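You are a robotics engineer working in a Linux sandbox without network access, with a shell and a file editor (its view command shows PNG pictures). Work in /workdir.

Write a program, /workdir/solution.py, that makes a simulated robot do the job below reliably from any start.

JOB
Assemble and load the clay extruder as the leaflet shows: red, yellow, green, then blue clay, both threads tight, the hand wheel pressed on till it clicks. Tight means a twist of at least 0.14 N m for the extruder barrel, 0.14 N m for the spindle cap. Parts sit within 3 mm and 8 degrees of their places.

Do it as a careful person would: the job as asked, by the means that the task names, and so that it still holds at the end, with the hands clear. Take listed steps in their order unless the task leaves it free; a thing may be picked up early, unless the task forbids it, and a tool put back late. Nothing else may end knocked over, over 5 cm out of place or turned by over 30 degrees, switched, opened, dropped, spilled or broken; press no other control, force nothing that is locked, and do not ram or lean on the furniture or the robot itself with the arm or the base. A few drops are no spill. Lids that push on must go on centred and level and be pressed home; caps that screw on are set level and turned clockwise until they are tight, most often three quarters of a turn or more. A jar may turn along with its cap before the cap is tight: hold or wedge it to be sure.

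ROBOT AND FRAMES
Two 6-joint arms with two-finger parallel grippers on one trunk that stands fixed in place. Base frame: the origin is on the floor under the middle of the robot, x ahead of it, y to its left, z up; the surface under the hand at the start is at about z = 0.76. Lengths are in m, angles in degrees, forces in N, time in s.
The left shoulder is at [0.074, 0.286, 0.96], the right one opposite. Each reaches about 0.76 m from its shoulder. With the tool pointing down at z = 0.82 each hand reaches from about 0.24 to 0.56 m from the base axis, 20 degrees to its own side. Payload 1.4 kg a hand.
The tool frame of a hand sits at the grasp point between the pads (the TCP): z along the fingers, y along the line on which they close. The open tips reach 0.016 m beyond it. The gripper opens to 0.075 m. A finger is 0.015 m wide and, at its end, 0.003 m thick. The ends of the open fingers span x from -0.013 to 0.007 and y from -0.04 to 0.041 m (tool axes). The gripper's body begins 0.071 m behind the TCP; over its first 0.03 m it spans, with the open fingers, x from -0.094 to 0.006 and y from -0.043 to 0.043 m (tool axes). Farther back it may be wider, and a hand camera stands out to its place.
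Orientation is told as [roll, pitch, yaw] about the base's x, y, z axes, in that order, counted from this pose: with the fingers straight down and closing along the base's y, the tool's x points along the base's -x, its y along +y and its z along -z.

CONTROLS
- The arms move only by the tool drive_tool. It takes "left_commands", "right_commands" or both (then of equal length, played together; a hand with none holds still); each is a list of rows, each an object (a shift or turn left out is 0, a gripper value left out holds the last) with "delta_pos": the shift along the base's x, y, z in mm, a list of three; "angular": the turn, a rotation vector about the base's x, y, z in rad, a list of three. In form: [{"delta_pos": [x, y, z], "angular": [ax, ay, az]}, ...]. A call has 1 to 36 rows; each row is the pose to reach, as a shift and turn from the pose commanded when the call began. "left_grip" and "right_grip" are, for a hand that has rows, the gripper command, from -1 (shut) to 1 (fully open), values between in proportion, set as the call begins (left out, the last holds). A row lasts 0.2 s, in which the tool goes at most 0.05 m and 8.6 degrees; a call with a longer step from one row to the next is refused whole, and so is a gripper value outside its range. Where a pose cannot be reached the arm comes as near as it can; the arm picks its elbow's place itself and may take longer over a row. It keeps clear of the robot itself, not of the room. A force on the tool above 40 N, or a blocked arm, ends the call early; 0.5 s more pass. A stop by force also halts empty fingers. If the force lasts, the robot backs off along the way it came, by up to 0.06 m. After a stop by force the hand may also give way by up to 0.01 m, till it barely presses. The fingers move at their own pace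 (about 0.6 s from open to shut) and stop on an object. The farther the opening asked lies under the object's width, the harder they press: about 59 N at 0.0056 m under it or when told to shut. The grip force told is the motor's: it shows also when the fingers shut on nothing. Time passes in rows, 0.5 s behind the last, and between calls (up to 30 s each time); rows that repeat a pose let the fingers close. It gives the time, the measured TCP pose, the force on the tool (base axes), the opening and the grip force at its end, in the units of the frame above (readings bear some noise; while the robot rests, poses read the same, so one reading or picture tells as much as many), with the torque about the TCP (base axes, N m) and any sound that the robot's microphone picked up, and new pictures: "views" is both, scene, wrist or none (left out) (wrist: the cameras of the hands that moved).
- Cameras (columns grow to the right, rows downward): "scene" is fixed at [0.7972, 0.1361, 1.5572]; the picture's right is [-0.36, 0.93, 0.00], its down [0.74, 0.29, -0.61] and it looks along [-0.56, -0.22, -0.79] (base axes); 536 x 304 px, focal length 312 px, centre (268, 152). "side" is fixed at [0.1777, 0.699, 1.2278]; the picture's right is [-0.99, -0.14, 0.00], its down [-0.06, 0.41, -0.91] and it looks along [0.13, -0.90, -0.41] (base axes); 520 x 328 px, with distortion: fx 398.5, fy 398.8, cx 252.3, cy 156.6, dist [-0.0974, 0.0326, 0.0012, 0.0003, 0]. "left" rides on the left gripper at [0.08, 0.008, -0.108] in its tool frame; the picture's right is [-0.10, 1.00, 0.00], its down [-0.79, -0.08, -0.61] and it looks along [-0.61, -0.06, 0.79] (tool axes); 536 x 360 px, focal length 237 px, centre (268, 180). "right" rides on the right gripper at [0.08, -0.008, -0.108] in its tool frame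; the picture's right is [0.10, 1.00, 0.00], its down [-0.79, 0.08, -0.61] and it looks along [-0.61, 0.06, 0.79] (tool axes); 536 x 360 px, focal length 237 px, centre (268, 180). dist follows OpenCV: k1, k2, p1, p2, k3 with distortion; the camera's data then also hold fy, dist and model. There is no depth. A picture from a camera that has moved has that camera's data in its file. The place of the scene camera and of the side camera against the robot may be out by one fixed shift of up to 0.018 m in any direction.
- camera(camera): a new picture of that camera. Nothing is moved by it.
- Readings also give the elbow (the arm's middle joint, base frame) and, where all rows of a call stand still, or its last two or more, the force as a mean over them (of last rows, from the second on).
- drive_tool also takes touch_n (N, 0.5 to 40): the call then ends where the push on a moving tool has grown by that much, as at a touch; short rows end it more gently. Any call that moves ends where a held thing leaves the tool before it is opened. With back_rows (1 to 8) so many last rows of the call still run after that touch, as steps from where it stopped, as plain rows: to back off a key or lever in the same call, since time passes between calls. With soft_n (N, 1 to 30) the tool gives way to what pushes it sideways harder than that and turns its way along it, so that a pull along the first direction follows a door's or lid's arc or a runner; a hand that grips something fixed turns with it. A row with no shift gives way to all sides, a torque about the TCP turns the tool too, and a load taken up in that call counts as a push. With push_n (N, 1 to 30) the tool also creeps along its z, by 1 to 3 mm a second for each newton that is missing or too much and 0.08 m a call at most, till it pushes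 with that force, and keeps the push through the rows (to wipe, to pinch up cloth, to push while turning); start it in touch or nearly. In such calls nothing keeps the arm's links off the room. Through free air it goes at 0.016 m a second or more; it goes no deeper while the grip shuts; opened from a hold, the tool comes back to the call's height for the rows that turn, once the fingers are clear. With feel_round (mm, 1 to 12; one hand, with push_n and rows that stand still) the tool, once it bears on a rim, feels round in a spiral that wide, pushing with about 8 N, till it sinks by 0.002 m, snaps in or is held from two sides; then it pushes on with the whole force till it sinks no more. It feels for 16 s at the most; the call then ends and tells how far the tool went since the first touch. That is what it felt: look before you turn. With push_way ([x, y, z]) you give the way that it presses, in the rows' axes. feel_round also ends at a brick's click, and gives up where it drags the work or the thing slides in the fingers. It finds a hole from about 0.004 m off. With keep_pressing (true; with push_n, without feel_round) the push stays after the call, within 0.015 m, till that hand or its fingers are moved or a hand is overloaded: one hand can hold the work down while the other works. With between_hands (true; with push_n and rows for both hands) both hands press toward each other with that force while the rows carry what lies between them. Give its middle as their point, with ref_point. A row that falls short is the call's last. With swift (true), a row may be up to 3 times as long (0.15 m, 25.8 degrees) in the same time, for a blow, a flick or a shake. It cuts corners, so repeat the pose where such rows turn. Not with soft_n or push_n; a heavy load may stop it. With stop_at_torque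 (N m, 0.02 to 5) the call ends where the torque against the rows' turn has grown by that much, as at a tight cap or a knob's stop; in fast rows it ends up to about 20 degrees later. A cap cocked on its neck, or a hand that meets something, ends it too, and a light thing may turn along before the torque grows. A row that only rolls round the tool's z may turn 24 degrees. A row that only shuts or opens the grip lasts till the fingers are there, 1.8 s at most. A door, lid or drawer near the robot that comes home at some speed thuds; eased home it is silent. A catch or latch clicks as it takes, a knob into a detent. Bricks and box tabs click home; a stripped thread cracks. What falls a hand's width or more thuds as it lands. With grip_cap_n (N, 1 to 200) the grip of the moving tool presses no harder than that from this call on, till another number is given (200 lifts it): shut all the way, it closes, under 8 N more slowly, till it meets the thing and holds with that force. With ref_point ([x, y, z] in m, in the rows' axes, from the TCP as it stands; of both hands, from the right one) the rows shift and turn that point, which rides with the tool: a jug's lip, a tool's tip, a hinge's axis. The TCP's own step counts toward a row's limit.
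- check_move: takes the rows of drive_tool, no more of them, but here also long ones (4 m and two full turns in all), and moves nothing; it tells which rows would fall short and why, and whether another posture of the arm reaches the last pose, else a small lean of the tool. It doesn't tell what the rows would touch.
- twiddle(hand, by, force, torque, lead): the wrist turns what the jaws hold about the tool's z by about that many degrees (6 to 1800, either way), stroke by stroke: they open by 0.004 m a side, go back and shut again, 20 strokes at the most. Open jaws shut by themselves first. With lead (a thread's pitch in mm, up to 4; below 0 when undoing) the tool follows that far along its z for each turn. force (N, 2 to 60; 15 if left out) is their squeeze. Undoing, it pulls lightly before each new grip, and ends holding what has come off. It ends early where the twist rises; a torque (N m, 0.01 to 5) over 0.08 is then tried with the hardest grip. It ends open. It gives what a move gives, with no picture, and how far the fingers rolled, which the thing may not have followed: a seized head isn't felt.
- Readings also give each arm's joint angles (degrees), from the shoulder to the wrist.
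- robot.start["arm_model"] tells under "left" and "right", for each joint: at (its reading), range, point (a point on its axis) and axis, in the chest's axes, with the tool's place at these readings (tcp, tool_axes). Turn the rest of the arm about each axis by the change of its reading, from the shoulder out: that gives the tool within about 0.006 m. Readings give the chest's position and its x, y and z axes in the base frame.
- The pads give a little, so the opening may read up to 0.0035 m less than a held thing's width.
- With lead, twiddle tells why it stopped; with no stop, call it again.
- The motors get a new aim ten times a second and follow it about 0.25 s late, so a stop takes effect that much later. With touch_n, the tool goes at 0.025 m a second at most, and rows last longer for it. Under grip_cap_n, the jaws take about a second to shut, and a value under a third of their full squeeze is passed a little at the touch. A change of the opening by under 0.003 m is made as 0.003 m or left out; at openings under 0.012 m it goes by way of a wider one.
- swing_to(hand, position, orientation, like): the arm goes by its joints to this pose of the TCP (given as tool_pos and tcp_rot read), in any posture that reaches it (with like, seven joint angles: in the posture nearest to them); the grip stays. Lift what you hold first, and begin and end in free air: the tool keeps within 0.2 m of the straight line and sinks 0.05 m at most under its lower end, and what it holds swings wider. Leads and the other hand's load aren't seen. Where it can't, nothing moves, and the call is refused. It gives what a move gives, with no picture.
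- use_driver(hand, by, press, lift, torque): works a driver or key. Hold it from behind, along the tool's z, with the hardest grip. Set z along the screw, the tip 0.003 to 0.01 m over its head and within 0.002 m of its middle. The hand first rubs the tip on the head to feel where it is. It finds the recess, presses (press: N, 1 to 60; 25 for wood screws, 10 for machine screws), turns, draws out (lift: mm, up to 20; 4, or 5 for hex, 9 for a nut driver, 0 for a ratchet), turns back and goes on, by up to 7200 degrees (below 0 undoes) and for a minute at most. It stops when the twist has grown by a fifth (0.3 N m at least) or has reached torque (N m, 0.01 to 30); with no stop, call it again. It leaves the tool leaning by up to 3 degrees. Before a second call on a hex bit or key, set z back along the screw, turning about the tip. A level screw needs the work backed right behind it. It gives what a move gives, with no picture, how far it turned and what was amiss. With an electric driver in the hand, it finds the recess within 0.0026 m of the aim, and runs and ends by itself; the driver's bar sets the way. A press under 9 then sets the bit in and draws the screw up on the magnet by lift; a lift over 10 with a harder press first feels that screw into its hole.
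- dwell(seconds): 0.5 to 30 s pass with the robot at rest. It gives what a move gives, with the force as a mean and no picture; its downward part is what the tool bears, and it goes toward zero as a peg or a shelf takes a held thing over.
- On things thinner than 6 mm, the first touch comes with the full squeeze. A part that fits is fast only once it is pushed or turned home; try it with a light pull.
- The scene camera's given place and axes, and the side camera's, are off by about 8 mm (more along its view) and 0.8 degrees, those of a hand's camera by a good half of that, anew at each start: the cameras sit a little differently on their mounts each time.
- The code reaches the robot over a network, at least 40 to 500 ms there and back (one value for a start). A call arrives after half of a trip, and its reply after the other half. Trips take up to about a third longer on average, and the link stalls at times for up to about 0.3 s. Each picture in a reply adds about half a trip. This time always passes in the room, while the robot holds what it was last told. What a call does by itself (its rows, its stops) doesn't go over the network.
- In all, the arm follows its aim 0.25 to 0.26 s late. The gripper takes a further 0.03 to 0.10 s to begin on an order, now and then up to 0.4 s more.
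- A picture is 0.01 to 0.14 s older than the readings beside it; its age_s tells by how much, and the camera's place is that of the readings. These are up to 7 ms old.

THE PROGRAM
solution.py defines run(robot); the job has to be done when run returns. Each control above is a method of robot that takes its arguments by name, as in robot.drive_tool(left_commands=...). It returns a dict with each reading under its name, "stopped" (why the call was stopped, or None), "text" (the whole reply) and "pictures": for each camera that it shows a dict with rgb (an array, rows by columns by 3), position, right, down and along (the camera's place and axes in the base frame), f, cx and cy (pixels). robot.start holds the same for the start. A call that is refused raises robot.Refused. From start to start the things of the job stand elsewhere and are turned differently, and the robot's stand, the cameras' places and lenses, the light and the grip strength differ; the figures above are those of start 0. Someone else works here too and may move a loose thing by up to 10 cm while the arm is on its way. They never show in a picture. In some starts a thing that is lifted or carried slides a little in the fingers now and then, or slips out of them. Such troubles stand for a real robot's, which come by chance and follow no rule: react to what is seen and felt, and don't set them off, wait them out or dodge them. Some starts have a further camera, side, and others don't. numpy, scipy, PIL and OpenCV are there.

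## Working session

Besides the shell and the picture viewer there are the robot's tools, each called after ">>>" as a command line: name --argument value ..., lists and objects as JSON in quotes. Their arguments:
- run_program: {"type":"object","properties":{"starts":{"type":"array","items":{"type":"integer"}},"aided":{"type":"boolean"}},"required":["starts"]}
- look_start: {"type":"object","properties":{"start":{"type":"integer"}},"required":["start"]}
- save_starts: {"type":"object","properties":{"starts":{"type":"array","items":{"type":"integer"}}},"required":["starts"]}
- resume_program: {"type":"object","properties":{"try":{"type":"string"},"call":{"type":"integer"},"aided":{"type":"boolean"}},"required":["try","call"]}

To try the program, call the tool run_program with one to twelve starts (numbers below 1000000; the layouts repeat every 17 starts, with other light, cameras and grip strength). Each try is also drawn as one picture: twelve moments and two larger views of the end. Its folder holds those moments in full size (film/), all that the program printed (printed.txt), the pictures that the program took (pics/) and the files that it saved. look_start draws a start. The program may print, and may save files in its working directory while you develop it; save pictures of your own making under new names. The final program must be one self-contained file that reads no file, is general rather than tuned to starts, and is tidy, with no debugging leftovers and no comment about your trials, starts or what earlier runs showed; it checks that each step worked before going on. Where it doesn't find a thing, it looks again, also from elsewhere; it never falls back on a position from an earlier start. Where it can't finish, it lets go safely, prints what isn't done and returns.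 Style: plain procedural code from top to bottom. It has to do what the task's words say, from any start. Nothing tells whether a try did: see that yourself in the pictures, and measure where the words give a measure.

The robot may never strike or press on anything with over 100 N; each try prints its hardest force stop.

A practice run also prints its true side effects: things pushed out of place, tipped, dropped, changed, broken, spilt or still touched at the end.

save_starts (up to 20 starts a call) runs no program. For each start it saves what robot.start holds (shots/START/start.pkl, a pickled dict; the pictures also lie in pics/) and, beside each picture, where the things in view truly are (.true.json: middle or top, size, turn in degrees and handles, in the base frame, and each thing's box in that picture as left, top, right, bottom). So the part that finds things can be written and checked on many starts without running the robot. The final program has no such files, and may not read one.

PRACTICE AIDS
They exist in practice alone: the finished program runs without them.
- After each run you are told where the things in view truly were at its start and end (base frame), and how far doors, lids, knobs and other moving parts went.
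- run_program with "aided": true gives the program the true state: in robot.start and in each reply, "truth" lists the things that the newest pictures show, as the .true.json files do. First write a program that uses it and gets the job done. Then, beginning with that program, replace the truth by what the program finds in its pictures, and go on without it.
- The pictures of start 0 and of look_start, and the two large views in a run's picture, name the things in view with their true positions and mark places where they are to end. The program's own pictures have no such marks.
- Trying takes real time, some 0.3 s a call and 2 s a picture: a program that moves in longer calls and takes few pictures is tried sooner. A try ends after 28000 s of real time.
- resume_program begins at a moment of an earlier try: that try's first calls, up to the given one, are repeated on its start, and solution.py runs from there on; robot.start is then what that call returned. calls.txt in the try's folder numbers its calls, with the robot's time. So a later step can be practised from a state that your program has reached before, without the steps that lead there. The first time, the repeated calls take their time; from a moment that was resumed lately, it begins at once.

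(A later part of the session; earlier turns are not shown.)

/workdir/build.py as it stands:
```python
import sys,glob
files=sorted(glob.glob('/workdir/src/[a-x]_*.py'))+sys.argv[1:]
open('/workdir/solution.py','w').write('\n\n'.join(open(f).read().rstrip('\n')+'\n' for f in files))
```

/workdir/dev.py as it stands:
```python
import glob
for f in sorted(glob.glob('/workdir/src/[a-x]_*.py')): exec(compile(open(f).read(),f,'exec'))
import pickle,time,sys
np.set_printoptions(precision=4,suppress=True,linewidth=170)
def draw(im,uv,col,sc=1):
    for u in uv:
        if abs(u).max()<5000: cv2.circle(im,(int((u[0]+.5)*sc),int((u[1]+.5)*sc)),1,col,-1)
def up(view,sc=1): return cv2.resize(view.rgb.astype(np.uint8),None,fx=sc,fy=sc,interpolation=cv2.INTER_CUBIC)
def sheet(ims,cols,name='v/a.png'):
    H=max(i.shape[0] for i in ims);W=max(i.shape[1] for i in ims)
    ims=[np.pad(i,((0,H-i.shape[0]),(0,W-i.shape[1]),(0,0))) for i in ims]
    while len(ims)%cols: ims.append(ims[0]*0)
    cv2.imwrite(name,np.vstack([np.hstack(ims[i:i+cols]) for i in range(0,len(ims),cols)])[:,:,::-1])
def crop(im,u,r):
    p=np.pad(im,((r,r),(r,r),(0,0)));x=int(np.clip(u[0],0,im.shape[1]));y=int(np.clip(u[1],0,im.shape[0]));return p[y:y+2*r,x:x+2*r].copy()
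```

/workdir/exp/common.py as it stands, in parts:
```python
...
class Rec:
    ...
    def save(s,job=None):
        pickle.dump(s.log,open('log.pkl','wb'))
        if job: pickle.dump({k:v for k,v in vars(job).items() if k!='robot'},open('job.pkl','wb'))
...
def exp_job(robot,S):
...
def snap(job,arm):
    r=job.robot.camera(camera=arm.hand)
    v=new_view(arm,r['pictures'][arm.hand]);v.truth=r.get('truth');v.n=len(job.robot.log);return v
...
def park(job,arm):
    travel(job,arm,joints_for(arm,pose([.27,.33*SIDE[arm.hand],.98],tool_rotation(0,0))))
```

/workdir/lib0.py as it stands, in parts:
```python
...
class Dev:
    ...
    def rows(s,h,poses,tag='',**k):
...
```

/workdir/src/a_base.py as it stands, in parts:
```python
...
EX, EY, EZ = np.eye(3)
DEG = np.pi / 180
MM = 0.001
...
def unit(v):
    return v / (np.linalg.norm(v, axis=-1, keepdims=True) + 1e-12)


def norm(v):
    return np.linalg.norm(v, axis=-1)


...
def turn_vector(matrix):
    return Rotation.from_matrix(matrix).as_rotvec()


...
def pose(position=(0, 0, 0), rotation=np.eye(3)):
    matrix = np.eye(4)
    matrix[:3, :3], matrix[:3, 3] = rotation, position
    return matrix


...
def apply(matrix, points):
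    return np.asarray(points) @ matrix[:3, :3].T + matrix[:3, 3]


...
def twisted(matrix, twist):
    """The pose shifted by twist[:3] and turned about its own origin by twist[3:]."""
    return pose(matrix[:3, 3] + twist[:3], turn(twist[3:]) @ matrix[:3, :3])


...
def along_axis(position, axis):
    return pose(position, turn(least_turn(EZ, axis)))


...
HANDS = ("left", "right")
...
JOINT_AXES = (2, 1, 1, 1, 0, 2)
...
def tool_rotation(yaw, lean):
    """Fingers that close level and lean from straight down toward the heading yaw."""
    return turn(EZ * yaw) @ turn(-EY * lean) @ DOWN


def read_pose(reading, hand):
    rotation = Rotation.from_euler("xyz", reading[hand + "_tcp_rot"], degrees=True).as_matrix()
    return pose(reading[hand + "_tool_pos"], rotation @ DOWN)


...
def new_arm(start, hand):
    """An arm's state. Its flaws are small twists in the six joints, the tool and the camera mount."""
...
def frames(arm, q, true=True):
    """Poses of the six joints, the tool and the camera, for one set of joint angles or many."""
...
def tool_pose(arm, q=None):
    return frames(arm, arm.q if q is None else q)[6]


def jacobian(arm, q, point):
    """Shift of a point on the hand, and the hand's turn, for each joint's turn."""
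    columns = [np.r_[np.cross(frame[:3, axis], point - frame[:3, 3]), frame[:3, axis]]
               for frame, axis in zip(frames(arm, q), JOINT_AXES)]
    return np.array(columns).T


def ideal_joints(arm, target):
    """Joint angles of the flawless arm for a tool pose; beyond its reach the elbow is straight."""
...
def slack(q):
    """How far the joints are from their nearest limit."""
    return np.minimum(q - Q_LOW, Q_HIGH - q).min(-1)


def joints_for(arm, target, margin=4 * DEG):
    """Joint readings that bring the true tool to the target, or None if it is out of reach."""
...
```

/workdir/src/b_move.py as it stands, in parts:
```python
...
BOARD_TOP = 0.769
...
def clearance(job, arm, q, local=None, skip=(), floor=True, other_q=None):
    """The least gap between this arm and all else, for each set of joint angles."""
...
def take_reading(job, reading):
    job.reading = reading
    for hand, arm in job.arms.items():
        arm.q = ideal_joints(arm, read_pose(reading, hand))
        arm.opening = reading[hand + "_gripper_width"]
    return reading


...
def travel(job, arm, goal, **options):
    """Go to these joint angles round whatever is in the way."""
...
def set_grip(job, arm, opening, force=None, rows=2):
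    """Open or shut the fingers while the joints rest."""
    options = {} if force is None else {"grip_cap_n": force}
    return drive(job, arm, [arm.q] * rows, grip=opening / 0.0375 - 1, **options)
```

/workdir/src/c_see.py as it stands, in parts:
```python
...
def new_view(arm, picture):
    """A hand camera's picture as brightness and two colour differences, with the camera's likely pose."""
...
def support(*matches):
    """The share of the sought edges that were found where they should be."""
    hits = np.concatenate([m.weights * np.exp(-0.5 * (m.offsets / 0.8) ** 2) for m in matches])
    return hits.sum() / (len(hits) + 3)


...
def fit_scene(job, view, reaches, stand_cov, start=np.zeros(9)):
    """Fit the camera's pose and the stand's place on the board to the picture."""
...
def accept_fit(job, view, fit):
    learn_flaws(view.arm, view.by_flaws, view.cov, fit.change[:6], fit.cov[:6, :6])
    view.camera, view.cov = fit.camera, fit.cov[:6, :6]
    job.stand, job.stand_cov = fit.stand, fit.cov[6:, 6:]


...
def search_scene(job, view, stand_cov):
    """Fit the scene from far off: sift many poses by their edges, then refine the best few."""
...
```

View /workdir/v/a.png

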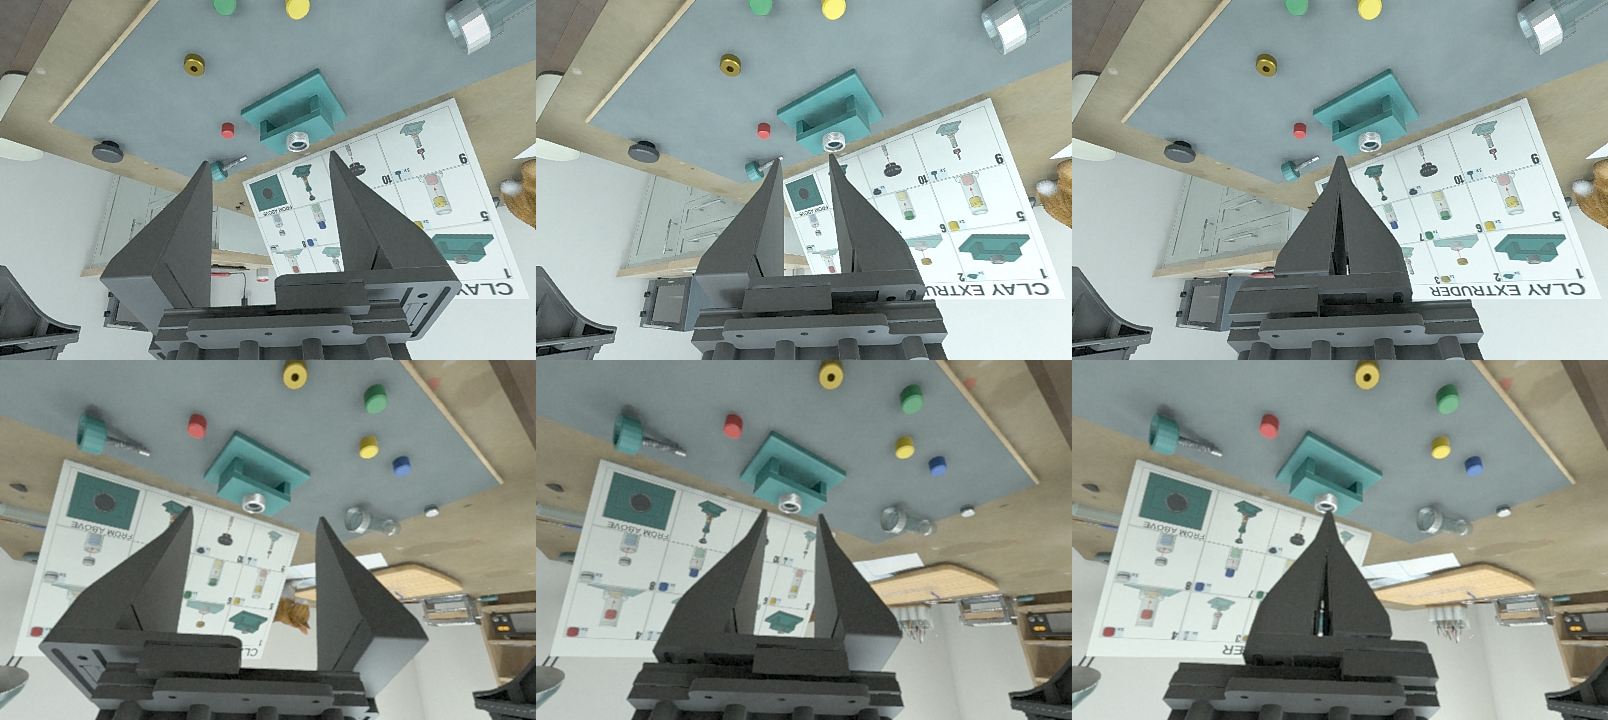

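```bash
cd /workdir && cat > t10.py <<'EOF'
from dev import *
L=pickle.load(open('runs/004_start10/log.pkl','rb'));st=pickle.load(open('shots/10/start.pkl','rb'))
job=Bag(arms={h:new_arm(st,h) for h in HANDS},parts={},random=np.random.default_rng(0),board=pose([.42,.01,BOARD_TOP]),stand=pose([.47,.01,BOARD_TOP]),stand_cov=np.diag([.1*MM,.1*MM,.1*DEG])**2)
seen={h:0 for h in HANDS};D={h:[] for h in HANDS}
for e in L[:38]:
    prev={h:job.arms[h].q for h in HANDS}
    take_reading(job,e['r'])
    for h,c in e['r'].get('pictures',{}).items():
        v=new_view(job.arms[h],c)
        fit=search_scene(job,v,job.stand_cov) if seen[h]<2 else fit_scene(job,v,(8,6,4,3,2,2),job.stand_cov)
        accept_fit(job,v,fit);seen[h]+=1
        v.cov=np.diag([10*MM]*3+[2*DEG]*3)**2
        fit=fit_scene(job,v,(6,4,3,2,2,2),job.stand_cov)
        D[h].append((v,fit.camera,fit.cov[:6,:6],np.sign(v.q-prev[h]),c))
def grav(arm,q):
    F=frames(arm,q,False);pts=[(1,1.3,(F[1][:3,3]+F[2][:3,3])/2),(2,1.0,(F[2][:3,3]+F[3][:3,3])/2),(3,.45,F[4][:3,3]*.5+F[3][:3,3]*.5),(4,.35,apply(F[5],[0,0,-.03])),(5,.6,apply(F[6],[-.03,0,-.1]))]
    return np.array([sum(m*9.8*np.cross(p-F[j][:3,3],-EZ)@F[j][:3,JOINT_AXES[j]] for k,m,p in pts if k>=j) for j in range(6)])
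for h in HANDS:
    arm=job.arms[h];P0=np.linalg.inv(new_arm(st,h).flaw_cov);rows=[];res=[];W=[];Js=[]
    for v,cam,cov,sg,c in D[h]:
        arm.q=v.q;w=new_view(arm,c);r=np.r_[cam[:3,3]-w.camera[:3,3],turn_vector(cam[:3,:3]@w.camera[:3,:3].T)]
        J=jacobian(arm,v.q,cam[:3,3]);Js.append(J);rows.append(w.by_flaws);res.append(r);W.append(np.linalg.inv(cov+J@J.T*(.4*DEG)**2))
    A=P0+sum(a.T@w@a for a,w in zip(rows,W));x=np.linalg.solve(A,sum(a.T@w@r for a,w,r in zip(rows,W,res))-P0@arm.flaws)
    print(h)
    out=[]
    for (v,cam,cov,sg,c),a,r,w,J in zip(D[h],rows,res,W,Js):
        out.append((grav(arm,v.q),(J.T@w@(r-a@x))*(.4*DEG)**2/DEG,sg))
    for g,d,sg in sorted(out,key=lambda o:o[0][3]): print(g.round(2),d.round(2),sg)
EOF
python3 t10.py
```

```text
left
[ 0.   10.26  4.67 -0.02  0.02 -0.  ] [-0.23 -0.15  0.06  0.09  0.07  0.06] [-1.  1. -1. -1. -1.  1.]
[ 0.    9.2   4.65  0.1   0.17 -0.  ] [ 0.18  0.06 -0.01  0.05 -0.15 -0.01] [ 1. -1.  1. -1. -1. -1.]
[ 0.   10.5   4.79  0.12 -0.02 -0.  ] [ 0.03 -0.2   0.04 -0.15 -0.29 -0.1 ] [-1.  1. -1.  1.  1.  1.]
[ 0.   11.31  4.78  0.13  0.01 -0.  ] [ 0.12  0.15 -0.15 -0.49  0.02 -0.01] [-1.  1. -1.  1.  1.  1.]
[ 0.    8.49  4.67  0.15 -0.03  0.  ] [ 0.04  0.26 -0.03 -0.05 -0.13 -0.06] [-1. -1.  1. -1.  1.  1.]
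[ 0.    9.84  4.85  0.15  0.01 -0.  ] [-0.33 -0.18  0.01  0.06  0.09  0.09] [ 1.  1. -1.  1.  1.  1.]
[ 0.   10.82  4.85  0.15  0.01 -0.  ] [ 0.04  0.06 -0.09 -0.05  0.15  0.16] [-1.  1. -1.  1.  1.  1.]
[0.   9.28 4.78 0.16 0.13 0.  ] [ 0.1   0.03 -0.31  0.06 -0.05  0.12] [ 1.  1. -1.  1. -1. -1.]
[ 0.    9.84  4.86  0.2  -0.    0.  ] [-0.19 -0.05 -0.2   0.03  0.34  0.08] [ 1.  1. -1.  1. -1. -1.]
[ 0.    9.63  4.96  0.37 -0.2  -0.  ] [ 0.23  0.06 -0.14  0.08 -0.28 -0.36] [-1.  1. -1.  1.  1.  1.]
[ 0.    8.08  4.76  0.41  0.18 -0.  ] [ 0.39 -0.07  0.15 -0.01 -0.13 -0.33] [-1. -1.  1. -1. -1.  1.]
[ 0.    8.95  4.87  0.41 -0.18  0.  ] [ 0.13  0.04  0.08  0.09  0.01 -0.07] [-1. -1.  1. -1. -1. -1.]
[ 0.    8.46  4.89  0.45 -0.02 -0.  ] [-0.25 -0.1   0.1   0.54 -0.03  0.27] [-1. -1.  1. -1.  1. -1.]
[ 0.    8.78  4.93  0.46  0.03 -0.  ] [-0.15 -0.02  0.17 -0.05  0.27  0.14] [ 1. -1.  1. -1. -1. -1.]
[0.   6.19 4.81 0.63 0.   0.  ] [-0.22  0.09  0.17 -0.08  0.21  0.15] [ 1. -1.  1. -1. -1. -1.]
[ 0.    6.81  4.85  0.7   0.05 -0.  ] [ 0.13  0.    0.15 -0.1  -0.11 -0.14] [-1. -1.  1. -1.  1.  1.]
right
[ 0.   10.79  4.73  0.05  0.01  0.  ] [-0.   -0.14  0.19 -0.16  0.07  0.06] [ 1. -1.  1.  1. -1. -1.]
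[ 0.   11.05  4.83  0.14 -0.01  0.  ] [ 0.15  0.06  0.01 -0.42  0.25  0.25] [ 1.  1. -1.  1. -1. -1.]
[ 0.    9.22  4.79  0.14 -0.    0.  ] [ 0.18  0.07 -0.2  -0.02 -0.25 -0.27] [ 1.  1. -1. -1. -1. -1.]
[ 0.   11.13  4.83  0.14 -0.02 -0.  ] [-0.01 -0.14  0.17  0.08 -0.07 -0.19] [-1.  1. -1.  1.  1.  1.]
[ 0.   11.02  4.83  0.15  0.06 -0.  ] [-0.12  0.01 -0.11 -0.22  0.17  0.22] [ 1.  1. -1. -1. -1. -1.]
[ 0.   10.62  4.85  0.15 -0.08 -0.  ] [-0.04 -0.15  0.17 -0.05 -0.13 -0.24] [-1.  1. -1.  1.  1.  1.]
[ 0.   11.01  4.86  0.17 -0.16 -0.  ] [-0.13  0.01  0.08  0.16  0.05  0.01] [-1.  1. -1.  1.  1.  1.]
[ 0.   10.78  4.84  0.17 -0.15  0.01] [-0.1   0.12  0.15  0.41 -0.13  0.12] [-1. -1.  1. -1.  1.  1.]
[ 0.   11.32  4.86  0.21 -0.04 -0.  ] [-0.08 -0.29 -0.82 -0.41  0.08 -0.23] [-1.  1. -1.  1.  1.  1.]
[ 0.   10.29  4.92  0.23 -0.05 -0.  ] [0.01 0.01 0.07 0.04 0.15 0.03] [-1.  1. -1.  1.  1.  1.]
[ 0.    9.08  4.73  0.3   0.2  -0.  ] [ 0.1   0.44  0.29  0.17 -0.08  0.09] [ 1. -1.  1. -1. -1.  1.]
[ 0.    7.84  4.87  0.33 -0.02  0.  ] [-0.2  -0.09  0.14 -0.13  0.13  0.15] [ 1. -1.  1. -1. -1. -1.]
[ 0.   10.29  5.    0.33 -0.    0.  ] [ 0.06  0.23 -0.24 -0.07 -0.18 -0.02] [ 1.  1. -1.  1. -1. -1.]
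[ 0.    9.03  4.99  0.6  -0.09  0.  ] [-0.04 -0.04  0.18  0.02  0.21  0.17] [-1. -1.  1. -1.  1.  1.]
[ 0.    7.39  4.87  0.64  0.05 -0.  ] [ 0.05 -0.17  0.03  0.29 -0.08 -0.01] [ 1. -1.  1. -1. -1. -1.]
[ 0.    8.85  5.02  0.64  0.04 -0.  ] [ 0.05  0.23 -0.27  0.24 -0.11  0.03] [ 1. -1.  1. -1. -1. -1.]
[ 0.    6.21  4.85  0.73  0.01 -0.  ] [ 0.11 -0.13  0.17  0.03 -0.1  -0.21] [-1. -1.  1. -1.  1.  1.]
```

```bash
cd /workdir && cat >> exp/common.py <<'EOF'
def viewpoints(job,arm,point,near,far,count=600,room=.015,px=((-110,-130),(110,-60)),skip=()):
    b=np.arctan2(*(point-arm.base)[1::-1]);out=[];U=job.random.uniform
    for _ in range(count):
        R=tool_rotation(b+U(-85,85)*DEG,U(-15,95)*DEG);d=arm.mount[:3,:3]@unit(np.r_[U(*px)/237,1])
        T=pose(point-R@(arm.mount[:3,3]+d*U(near,far)),R)
        if slack(ideal_joints(arm,T))<2*DEG: continue
        q=joints_for(arm,T)
        if q is not None: out.append(q)
    out=np.array(out).reshape(-1,6)
    return out[clearance(job,arm,out,skip=skip)>room] if len(out) else out
def calibrate(job,arm,N=7):
    Q=viewpoints(job,arm,job.stand[:3,3]+[0,0,.02],.2,.33,room=.06);Q=Q[np.array([frames(arm,q)[7][2,3] for q in Q])>.93]
    done=[];n=0
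    for i in range(N):
        q=Q[np.argmax(np.min([norm((Q-d)*[2,1,1,1,1,1]) for d in done],0))] if done else Q[np.argmin(abs(Q[:,4:]).sum(1))]
        done.append(q);travel(job,arm,q);v=snap(job,arm)
        fit=search_scene(job,v,job.stand_cov) if n<3 else fit_scene(job,v,(10,8,6,4,3,2,2),job.stand_cov)
        tip=fit.change[:3]+np.cross(fit.change[3:6],job.stand[:3,3]+[0,0,.04]-v.camera[:3,3])
        print(arm.hand,(q/DEG).round(),((arm.q-q)/DEG).round(1),round(support(fit.mat),2),round(support(fit.block),2),(tip/MM).round(1),(fit.change[3:6]/DEG).round(2))
        if support(fit.block)>.45: accept_fit(job,v,fit);n+=1
def keep(views,v,tag,**k): views.append(Bag(**{kk:x for kk,x in vars(v).items() if kk not in('arm','image')},hand=v.arm.hand,tag=tag,**k))
EOF
cat > exp/e2.py <<'EOF'
def run(robot):
    job=exp_job(robot,10);L,R=job.arms['left'],job.arms['right'];views=[]
    b=job.parts['barrel'];b.pose=along_axis(b.pose[:3,3],EY);b.kind.balls=[(-.045,.026),(-.02,.016),(0,.016),(.02,.016),(.045,.016)]
    try:
        for arm in (L,R): park(job,arm)
        for arm in (L,R):
            job.robot.tag='cal';calibrate(job,arm);park(job,arm)
        for arm,name,near,far,dirs in[(L,'barrel',.1,.13,[(-1,0,.3),(-1,0,2),(-.5,1,.5),(-.5,-1,.5)]),(L,'piston',.055,.09,[(-1,0,.3),(-1,0,2)]),(R,'wheel',.08,.12,[(-1,0,.15),(0,1,.15)]),(R,'cap',.1,.13,[(-1,0,2),(-1,-.5,.3)])]:
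            c=job.parts[name].pose[:3,3];Q=viewpoints(job,arm,c,near,far,3000,.016,((-120,-150),(120,-70)));print(name,len(Q))
            if not len(Q): continue
            E=unit(frames(arm,Q)[7][:,:3,3]-c)
            for d in dirs:
                i=np.argmax(E@unit(np.array(d)));travel(job,arm,Q[i]);v=snap(job,arm)
                fit=fit_scene(job,v,(10,8,6,4,3,2,2),job.stand_cov);print(E[i],round(support(fit.mat),2),len(fit.mat.points),fit.change[:3]/MM)
                v.camera=fit.camera;keep(views,v,name)
        for arm in (L,R): park(job,arm)
        a,b=R,L
        qa=joints_for(a,pose([.36,-.0,.93],tool_rotation(45*DEG,30*DEG)));travel(job,a,qa);set_grip(job,a,.03)
        c=apply(tool_pose(a),[0,0,-.025]);Q=viewpoints(job,b,c,.14,.22,3000,.035,((-150,-130),(150,-70)));print('mutual',len(Q))
        E=unit(frames(b,Q)[7][:,:3,3]-c);i=np.argmax(E@tool_pose(a)[:3,1]);print(E[i]@tool_pose(a)[:3,:3]);travel(job,b,Q[i])
        for roll in(0,35,70,-35,-70):
            travel(job,a,qa+[0,0,0,0,0,roll*DEG])
            for w in(.075,.02):
                set_grip(job,a,w);v=snap(job,b);keep(views,v,'mutual',other=tool_pose(a),other_open=a.opening)
    finally:
        job.robot.save(job);pickle.dump(views,open('views.pkl','wb'))
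EOF
python3 build.py exp/common.py exp/e2.py && python3 -c "import solution"
```

```text
(no output)
```

>>> run_program --starts '[10]' --aided true

```text
start 10: the program crashed; ended at 132 s after 56 calls; force stops 0; side effects: none; picture: runs/007_start10/film.png
truly, at the start (base frame, m): brass die middle [0.332, -0.037, 0.774], turned 174.0 degrees; clay pellet middle [0.436, -0.088, 0.778], turned 75.0 degrees; clay pellet middle [0.342, 0.085, 0.778], turned 78.0 degrees; clay pellet middle [0.303, 0.038, 0.778], turned 2.0 degrees; clay pellet middle [0.335, 0.146, 0.778], turned -7.0 degrees; piston middle [0.362, 0.293, 0.776], turned 60.0 degrees; extruder barrel middle [0.416, 0.244, 0.788], turned 92.0 degrees; spindle cap middle [0.512, -0.156, 0.783], turned 75.0 degrees; hand wheel middle [0.351, -0.278, 0.782], turned -65.0 degrees; extruder board middle [0.42, 0.01, 0.764], turned -90.0 degrees; extruder stand middle [0.47, 0.01, 0.799], turned -90.0 degrees; extruder leaflet middle [0.7, -0.003, 0.893], turned -86.0 degrees
truly, at the end (base frame, m): brass die middle [0.332, -0.037, 0.774], turned 174.0 degrees; clay pellet middle [0.436, -0.088, 0.778], turned 75.0 degrees; clay pellet middle [0.342, 0.085, 0.778], turned 78.0 degrees; clay pellet middle [0.303, 0.038, 0.778], turned 2.0 degrees; clay pellet middle [0.335, 0.146, 0.778], turned -7.0 degrees; piston middle [0.362, 0.293, 0.776], turned 60.0 degrees; extruder barrel middle [0.416, 0.235, 0.788], turned 22.0 degrees; spindle cap middle [0.515, -0.156, 0.783], turned 26.0 degrees; hand wheel middle [0.349, -0.278, 0.782], turned -61.0 degrees; extruder board middle [0.42, 0.01, 0.764], turned -90.0 degrees; extruder stand middle [0.47, 0.01, 0.799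], turned -90.0 degrees; extruder leaflet middle [0.7, -0.003, 0.893], turned -86.0 degrees
.   0. -34. -30. -79.] [-0.3 -0.   0.3 -0.1  0.4  0.4] 0.87 0.83 [-3.3  2.  -2.1] [-0.14  0.49  0.15]
right [ 36.  33. -31. -21.  -0.  -1.] [-0.1  0.4  0.1 -0.1  1.1  0.2] 0.93 0.8 [ 1.6 19.2 10.3] [ 2.02 -3.99 -3.41]
right [ 56.  25.  -6. -18. -37. -93.] [ 0.   0.4 -0.2  0.3  0.2  0.9] 0.93 0.88 [ 6.   0.8 -2.5] [ 0.52 -0.27 -0.26]
right [ 13.  46. -37. -13.  46.  84.] [-0.   0.1  0.3  1.8 -0.4 -0.6] 0.94 0.82 [-3.8 -6.6 -1.9] [ 0.47 -0.27  0.69]
right [ 34.  -1.  39. -86.   6.   6.] [-0.3 -0.1 -0.3  1.2  0.6  0.8] 0.93 0.86 [2.6 1.  4.2] [ 0.26 -0.06 -0.53]
right [ 24.  17.  17. -53.  36.  60.] [-0.   0.4  0.1 -0.4 -0.5 -0.8] 0.85 0.79 [-5.4  1.  -0.2] [-0.    0.16  0.51]
right [ 33.  48. -42.  -8.  -6. -77.] [ 0.   0.8 -1.2  0.6 -0.2  0.3] 0.84 0.68 [ 1.  -0.4 -1.1] [ 0.38 -0.18 -0.43]
right [ 40.  32. -25. -10.   8.  73.] [-0.1  0.7 -0.7 -0.   0.1 -0.4] 0.85 0.76 [ 0.1 -0.6  0.4] [-0.32 -0.05  0.21]
barrel 843
[-0.9425  0.0308  0.3327] 0.16 11 [-0.453   0.6514 -0.8005]
[-0.4239 -0.0018  0.9057] 0.86 36 [-2.3655 -3.8676 -2.182 ]
[-0.3865  0.8356  0.3904] 0.92 93 [ 0.8814 -7.9349 -5.4649]
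[-0.4522 -0.7838  0.4256] 0.9 35 [ 0.5966 -1.9336 -0.8359]
piston 79
[-0.9506 -0.041   0.3078] 0.07 16 [0.0508 1.0322 0.4944]
[-0.742  -0.2952  0.6019] 0.02 10 [-0.0097 -0.0439 -0.0215]
wheel 857
[-0.9769 -0.0175  0.2129] 0.51 18 [ 1.3083 -0.7266  1.0972]
[-0.0416  0.9677  0.2487] 0.92 43 [-4.4372 -3.5134  2.1051]
cap 380
[-0.4225  0.0074  0.9063] 0.1 34 [-0.5088  0.8292 -0.7321]
[-0.861  -0.4257  0.2784] 0.04 30 [-1.0054 -0.2696 -2.0639]
mutual 0
Traceback (most recent call last):
  File "solution.py", line 799, in run
    E=unit(frames(b,Q)[7][:,:3,3]-c);i=np.argmax(E@tool_pose(a)[:3,1]);print(E[i]@tool_pose(a)[:3,:3]);travel(job,b,Q[i])
                                       ~~~~~~~~~^^^^^^^^^^^^^^^^^^^^^^
ValueError: attempt to get argmax of an empty sequence
```

```bash
cd /workdir && cat > t9.py <<'EOF'
from dev import *
L=pickle.load(open('runs/007_start10/log.pkl','rb'))
last={}
for e in L:
    for t in e['r'].get('truth') or []:
        if t['name'] in('extruder barrel','spindle cap','hand wheel'):
            s=(t['centre'],t['yaw'],t['tilt'])
            if last.get(t['name'])!=s: print(e['n'],e['call'],t['name'],s)
            last[t['name']]=s
    r=e['r']
    if 'time_s' in r and e['n']>30:
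        h='left' if 'left_commands' in e['args'] else 'right';print(e['n'],h,r[h+'_tool_pos'],r[h+'_tcp_rot'])
V=pickle.load(open('runs/007_start10/views.pkl','rb'))
sheet([up(v)[::-1,::-1] for v in V],3)
EOF
python3 t9.py
```

```text
1 drive_tool extruder barrel ([0.416, 0.244, 0.788], 92.0, 95)
1 drive_tool spindle cap ([0.512, -0.156, 0.783], 75.0, 107)
1 drive_tool hand wheel ([0.351, -0.278, 0.782], -65.0, 0)
32 right [0.2778, -0.329, 0.9826] [1.3, 3.3, 3.6]
33 drive_tool extruder barrel ([0.436, 0.237, 0.787], 7.0, 95)
33 drive_tool spindle cap ([0.513, -0.157, 0.783], 60.0, 107)
33 left [0.4347, 0.26, 0.8135] [-0.3, -50.1, 11.5]
34 camera extruder barrel ([0.433, 0.236, 0.788], 7.0, 95)
35 left [0.4433, 0.2987, 0.7921] [0.9, -7.5, 43.4]
37 drive_tool extruder barrel ([0.415, 0.236, 0.788], 27.0, 95)
37 left [0.456, 0.2423, 0.8234] [-2.5, -49.0, -41.8]
38 camera extruder barrel ([0.414, 0.236, 0.788], 34.0, 95)
39 left [0.4178, 0.2701, 0.8204] [0.3, -46.9, 68.7]
41 drive_tool extruder barrel ([0.416, 0.235, 0.788], 22.0, 95)
41 left [0.4079, 0.3116, 0.8112] [-0.3, -60.4, 15.9]
43 left [0.442, 0.3081, 0.791] [-1.1, -44.1, 23.9]
45 drive_tool hand wheel ([0.349, -0.278, 0.782], -61.0, 0)
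45 right [0.3689, -0.3046, 0.7882] [-6.8, -49.0, -1.8]
47 right [0.3999, -0.32, 0.7961] [-12.4, -50.6, -57.4]
49 right [0.5597, -0.1811, 0.8006] [-2.3, -8.8, -9.0]
51 drive_tool spindle cap ([0.515, -0.156, 0.783], 26.0, 107)
51 right [0.5358, -0.1837, 0.8193] [-6.0, -60.6, 19.6]
53 left [0.2813, 0.3266, 0.9774] [1.5, -1.1, 0.1]
54 right [0.2787, -0.3282, 0.9841] [1.7, 3.3, 3.7]
55 right [0.3682, -0.0079, 0.9205] [1.2, -24.9, 48.0]
56 right [0.3696, -0.0069, 0.9211] [1.1, -25.3, 48.0]
```

View /workdir/v/a.png

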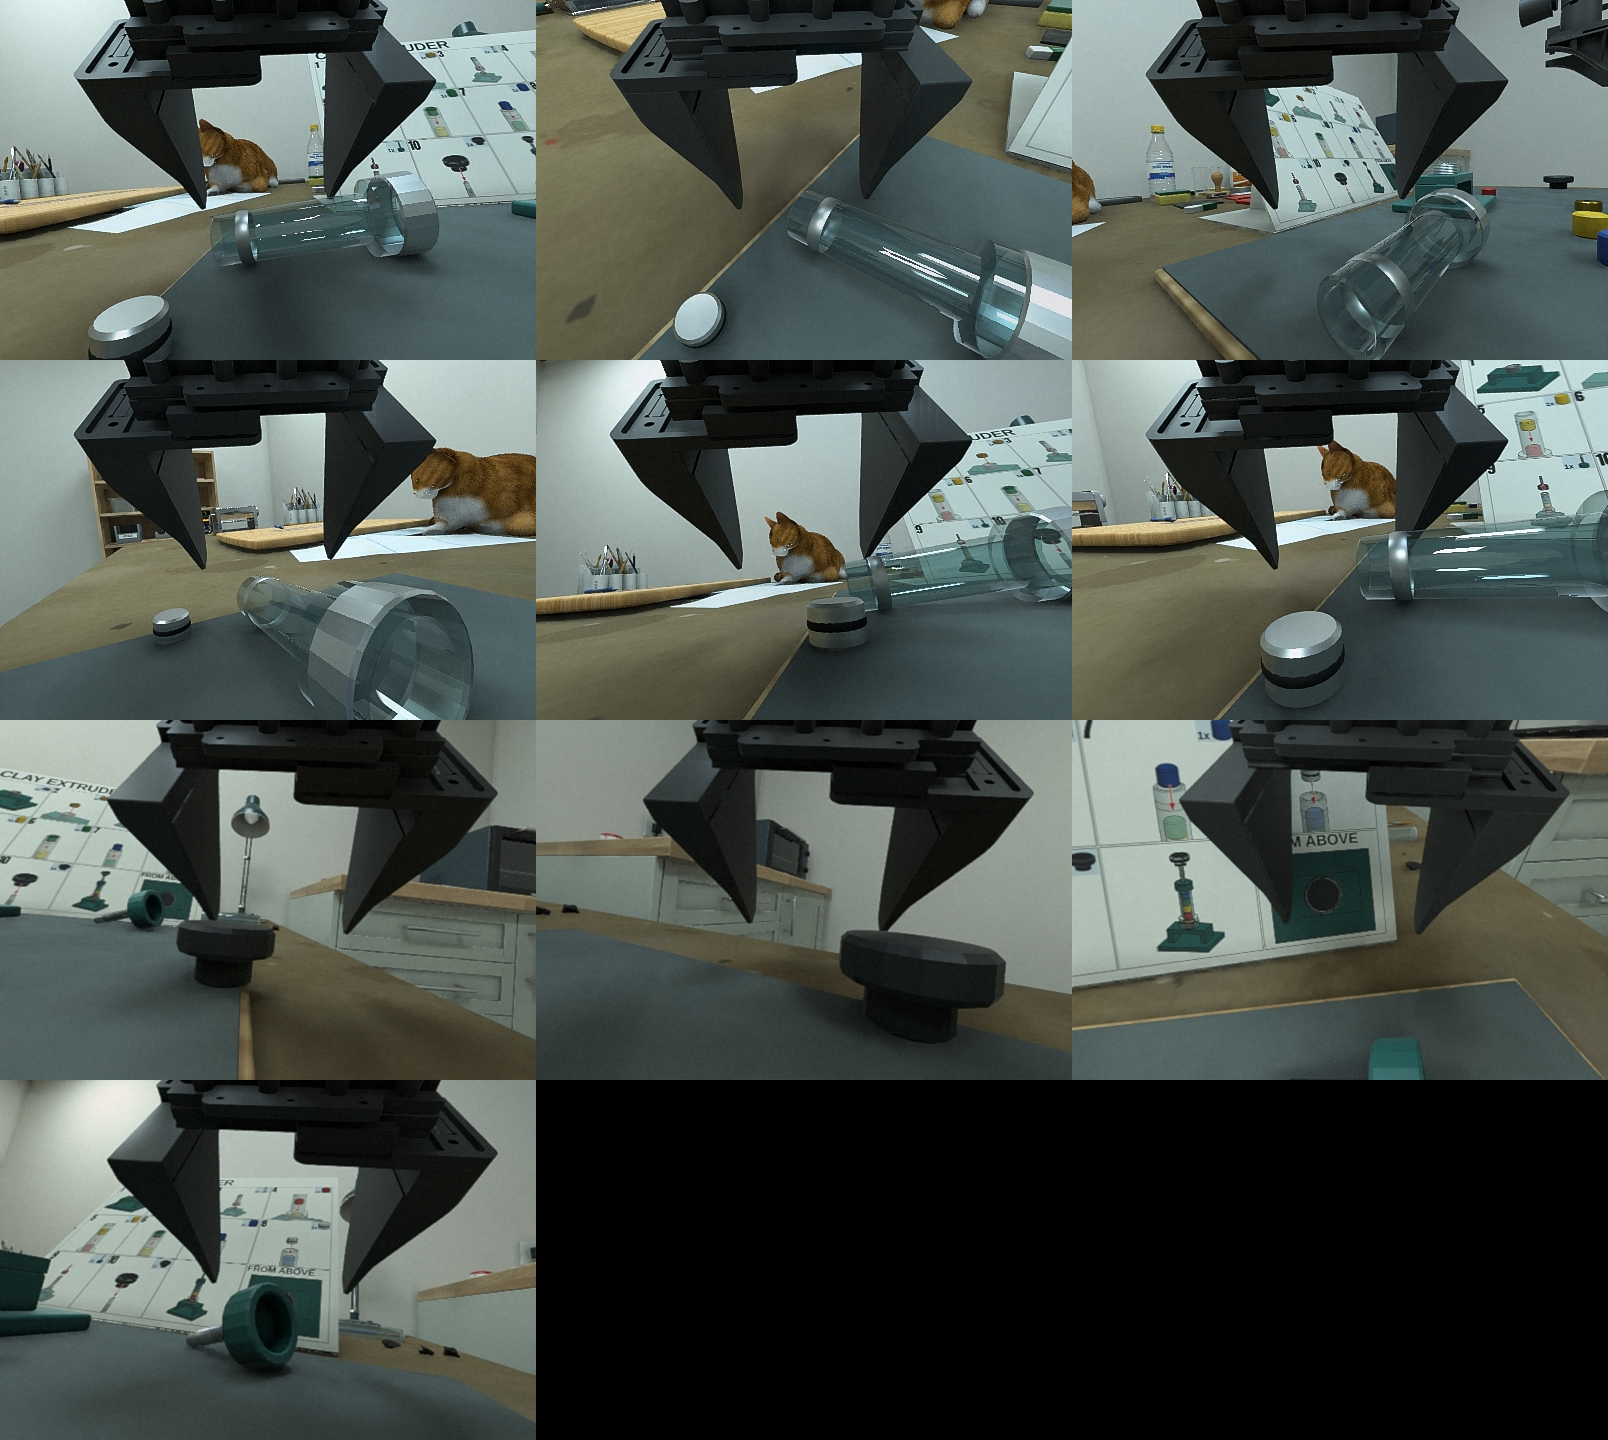

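```bash
cd /workdir && cat > t9.py <<'EOF'
from dev import *
for run,n,h in(('006',30,'right'),('007',33,'left'),('007',37,'left'),('007',45,'right'),('007',51,'right')):
    L=pickle.load(open('runs/%s_start10/log.pkl'%run,'rb'))
    job=Bag(**pickle.load(open('runs/%s_start10/job.pkl'%run,'rb')));arm=job.arms[h]
    st=pickle.load(open('shots/10/start.pkl','rb'));cmd=read_pose(st,h)
    for e in L[:n]:
        rows=e['args'].get(h+'_commands')
        if rows:
            P=[twisted(cmd,np.r_[np.array(r['delta_pos'])*MM,r['angular']]) for r in rows];cmd=P[-1]
    print(run,n,L[n-1]['r']['time_s'],L[n-1]['r'][h+'_force'])
    for p in P[-9:]:
        q=ideal_joints(arm,p);F=frames(arm,q);print((q/DEG).round(),F[6][:3,3],F[7][:3,3],apply(F[6],[0,0,.016])[2].round(4))
    q=ideal_joints(arm,read_pose(L[n-1]['r'],h));F=frames(arm,q);print('end',(q/DEG).round(),F[6][:3,3],F[7][:3,3])
EOF
python3 t9.py
```

```text
006 30 56.9 [-2.1, -1.3, 3.5]
[ 43.  30.  20. -76.   3.  14.] [ 0.3513 -0.0092  0.8098] [ 0.2803 -0.1074  0.8674] 0.7959
[ 42.  31.  22. -76.   1.  11.] [ 0.3505 -0.0185  0.8018] [ 0.2731 -0.1106  0.8613] 0.7878
[ 42.  32.  22. -78.  -3.   5.] [ 0.3568 -0.0215  0.7976] [ 0.2673 -0.1032  0.8552] 0.7836
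[ 42.  32.  22. -79.  -6.  -2.] [ 0.3633 -0.0243  0.7937] [ 0.2629 -0.0944  0.8486] 0.7799
[ 42.  33.  22. -81. -10.  -8.] [ 0.37   -0.0269  0.7901] [ 0.2603 -0.0845  0.8414] 0.7766
[ 42.  34.  22. -82. -14. -14.] [ 0.3771 -0.0295  0.7869] [ 0.2595 -0.0738  0.8339] 0.7737
[ 42.  35.  22. -84. -18. -21.] [ 0.3844 -0.032   0.7842] [ 0.2607 -0.0625  0.8262] 0.7713
[ 42.  36.  22. -85. -21. -27.] [ 0.3919 -0.0345  0.782 ] [ 0.2639 -0.051   0.8185] 0.7694
[ 42.  36.  22. -86. -22. -29.] [ 0.3946 -0.0355  0.7813] [ 0.2655 -0.047   0.8158] 0.7689
end [ 42.  35.  21. -84. -21. -28.] [ 0.3919 -0.0277  0.7917] [ 0.2634 -0.0438  0.8268]
007 33 81.6 [1.5, 1.1, 4.0]
[  2.   3.  25. -35.   5.  -0.] [0.3125 0.3279 0.9235] [0.2162 0.3258 1.0231] 0.9077
[  0.   4.  30. -46.   7.   2.] [0.3388 0.3233 0.8979] [0.233  0.3173 0.987 ] 0.8823
[ -2.   6.  34. -58.   9.   4.] [0.3622 0.3169 0.8752] [0.2479 0.3078 0.9528] 0.8602
[ -4.   8.  38. -70.  11.   7.] [0.3825 0.309  0.8559] [0.2607 0.2974 0.9208] 0.8415
[ -6.  10.  42. -82.  13.   9.] [0.3994 0.3    0.8401] [0.2716 0.2863 0.8915] 0.8265
[ -8.  12.  46. -94.  14.  11.] [0.4129 0.2901 0.828 ] [0.2805 0.2747 0.8653] 0.8153
[ -10.   14.   50. -105.   16.   14.] [0.4228 0.2797 0.8197] [0.2873 0.2628 0.8427] 0.8081
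[ -12.   16.   54. -117.   18.   16.] [0.4292 0.2691 0.8153] [0.2922 0.2508 0.8239] 0.8049
[ -13.   17.   56. -121.   19.   17.] [0.4306 0.2655 0.8147] [0.2935 0.2466 0.8183] 0.8047
end [ -12.   15.   55. -118.   18.   16.] [0.4301 0.2667 0.8199] [0.2927 0.2504 0.826 ]
007 37 88.9 [5.2, -0.1, -2.1]
[ -1.  28.  17. -71. -14.  11.] [0.4773 0.255  0.8392] [0.3546 0.2777 0.8992] 0.8253
[ -1.  27.  19. -74. -17.   6.] [0.4827 0.2478 0.8467] [0.3588 0.2843 0.8968] 0.8334
[ -0.  26.  22. -78. -20.  -0.] [0.482  0.2518 0.8474] [0.3589 0.3    0.8885] 0.8346
[  0.  24.  25. -83. -23.  -7.] [0.4775 0.2521 0.8451] [0.3576 0.313  0.8779] 0.8328
[  1.  23.  29. -87. -26. -13.] [0.4729 0.2521 0.8434] [0.3578 0.3251 0.8681] 0.8317
[  1.  21.  33. -91. -29. -20.] [0.4682 0.2519 0.8424] [0.3595 0.3359 0.8593] 0.8313
[  2.  20.  37. -95. -31. -26.] [0.4634 0.2513 0.8423] [0.3623 0.3454 0.852 ] 0.8317
[   2.   19.   40. -100.  -34.  -32.] [0.4583 0.2503 0.8429] [0.366  0.3534 0.8463] 0.8329
[   2.   18.   42. -101.  -35.  -34.] [0.4564 0.2499 0.8433] [0.3674 0.3559 0.8447] 0.8335
end [  2.  20.  40. -99. -34. -33.] [0.453  0.2508 0.8312] [0.3614 0.3543 0.8391]
007 45 108.9 [1.7, -1.8, 4.4]
[ -2.   6.  32. -53.  -5.   1.] [ 0.3543 -0.3244  0.8799] [ 0.2429 -0.3103  0.9535] 0.8649
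[ -1.   7.  37. -65.  -7.  -0.] [ 0.3716 -0.3207  0.8629] [ 0.2535 -0.3033  0.9244] 0.8486
[  0.   8.  41. -76.  -8.  -2.] [ 0.3861 -0.3164  0.8494] [ 0.2627 -0.296   0.8983] 0.8359
[  1.   9.  47. -87.  -9.  -3.] [ 0.3888 -0.3128  0.8323] [ 0.262  -0.292   0.8714] 0.8195
[  2.  10.  53. -99. -10.  -4.] [ 0.3879 -0.3094  0.8189] [ 0.2585 -0.2882  0.8479] 0.8068
[   3.   11.   59. -110.  -11.   -4.] [ 0.3838 -0.3063  0.8094] [ 0.2526 -0.2847  0.8284] 0.7982
[   4.   12.   65. -121.  -12.   -5.] [ 0.3767 -0.3036  0.8042] [ 0.2445 -0.2817  0.8129] 0.7938
[   5.   13.   71. -132.  -12.   -5.] [ 0.367  -0.3014  0.8032] [ 0.2346 -0.2791  0.8018] 0.7939
[   5.   14.   73. -136.  -13.   -5.] [ 0.3631 -0.3007  0.804 ] [ 0.2308 -0.2784  0.799 ] 0.7949
end [   5.   13.   72. -133.  -12.   -4.] [ 0.3625 -0.3017  0.8033] [ 0.2299 -0.2811  0.8018]
007 51 121.5 [3.0, 1.4, -3.8]
[ 17.  50. -27. -47.  -7. -31.] [ 0.5717 -0.1355  0.8671] [ 0.4513 -0.112   0.9216] 0.8533
[ 16.  47. -18. -59.  -4. -26.] [ 0.5769 -0.1387  0.8619] [ 0.4506 -0.127   0.906 ] 0.8489
[ 16.  44.  -9. -70.  -4. -21.] [ 0.5805 -0.142   0.8547] [ 0.45   -0.1381  0.8862] 0.8426
[ 15.  41.  -1. -82.  -3. -16.] [ 0.5803 -0.1466  0.85  ] [ 0.4473 -0.1501  0.8683] 0.8389
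[ 15.  39.   8. -94.  -3. -12.] [ 0.5762 -0.1524  0.848 ] [ 0.4424 -0.1629  0.8529] 0.8381
[  15.   36.   17. -106.   -2.   -7.] [ 0.5682 -0.1593  0.849 ] [ 0.4353 -0.1765  0.8405] 0.8403
[  14.   34.   26. -118.   -1.   -2.] [ 0.5562 -0.1672  0.8531] [ 0.4258 -0.1908  0.8314] 0.8457
[  14.   31.   35. -129.   -1.    2.] [ 0.5404 -0.1761  0.8604] [ 0.4141 -0.2057  0.8261] 0.8545
[  14.   30.   38. -133.   -1.    4.] [ 0.534  -0.1794  0.8638] [ 0.4094 -0.2111  0.8252] 0.8583
end [  14.   32.   38. -130.   -2.    3.] [ 0.5249 -0.1794  0.8389] [ 0.3971 -0.2093  0.8107]
```

```bash
cd /workdir && cat > t9.py <<'EOF'
from dev import *
V=pickle.load(open('runs/007_start10/views.pkl','rb'))
def z(i,x0,y0,x1,y1,s):
    im=V[i].rgb[::-1,::-1][y0:y1,x0:x1];im=(255*(im/255.)**.7).astype(np.uint8)
    return cv2.resize(im,None,fx=s,fy=s,interpolation=cv2.INTER_CUBIC)
sheet([z(0,200,160,450,280,3.3),z(1,230,175,536,360,2.7),z(3,225,200,490,360,3),z(2,230,175,430,360,2.8),z(5,170,160,430,360,2.7),z(7,290,195,480,335,4)],2)
EOF
python3 t9.py
```

```text
(no output)
```

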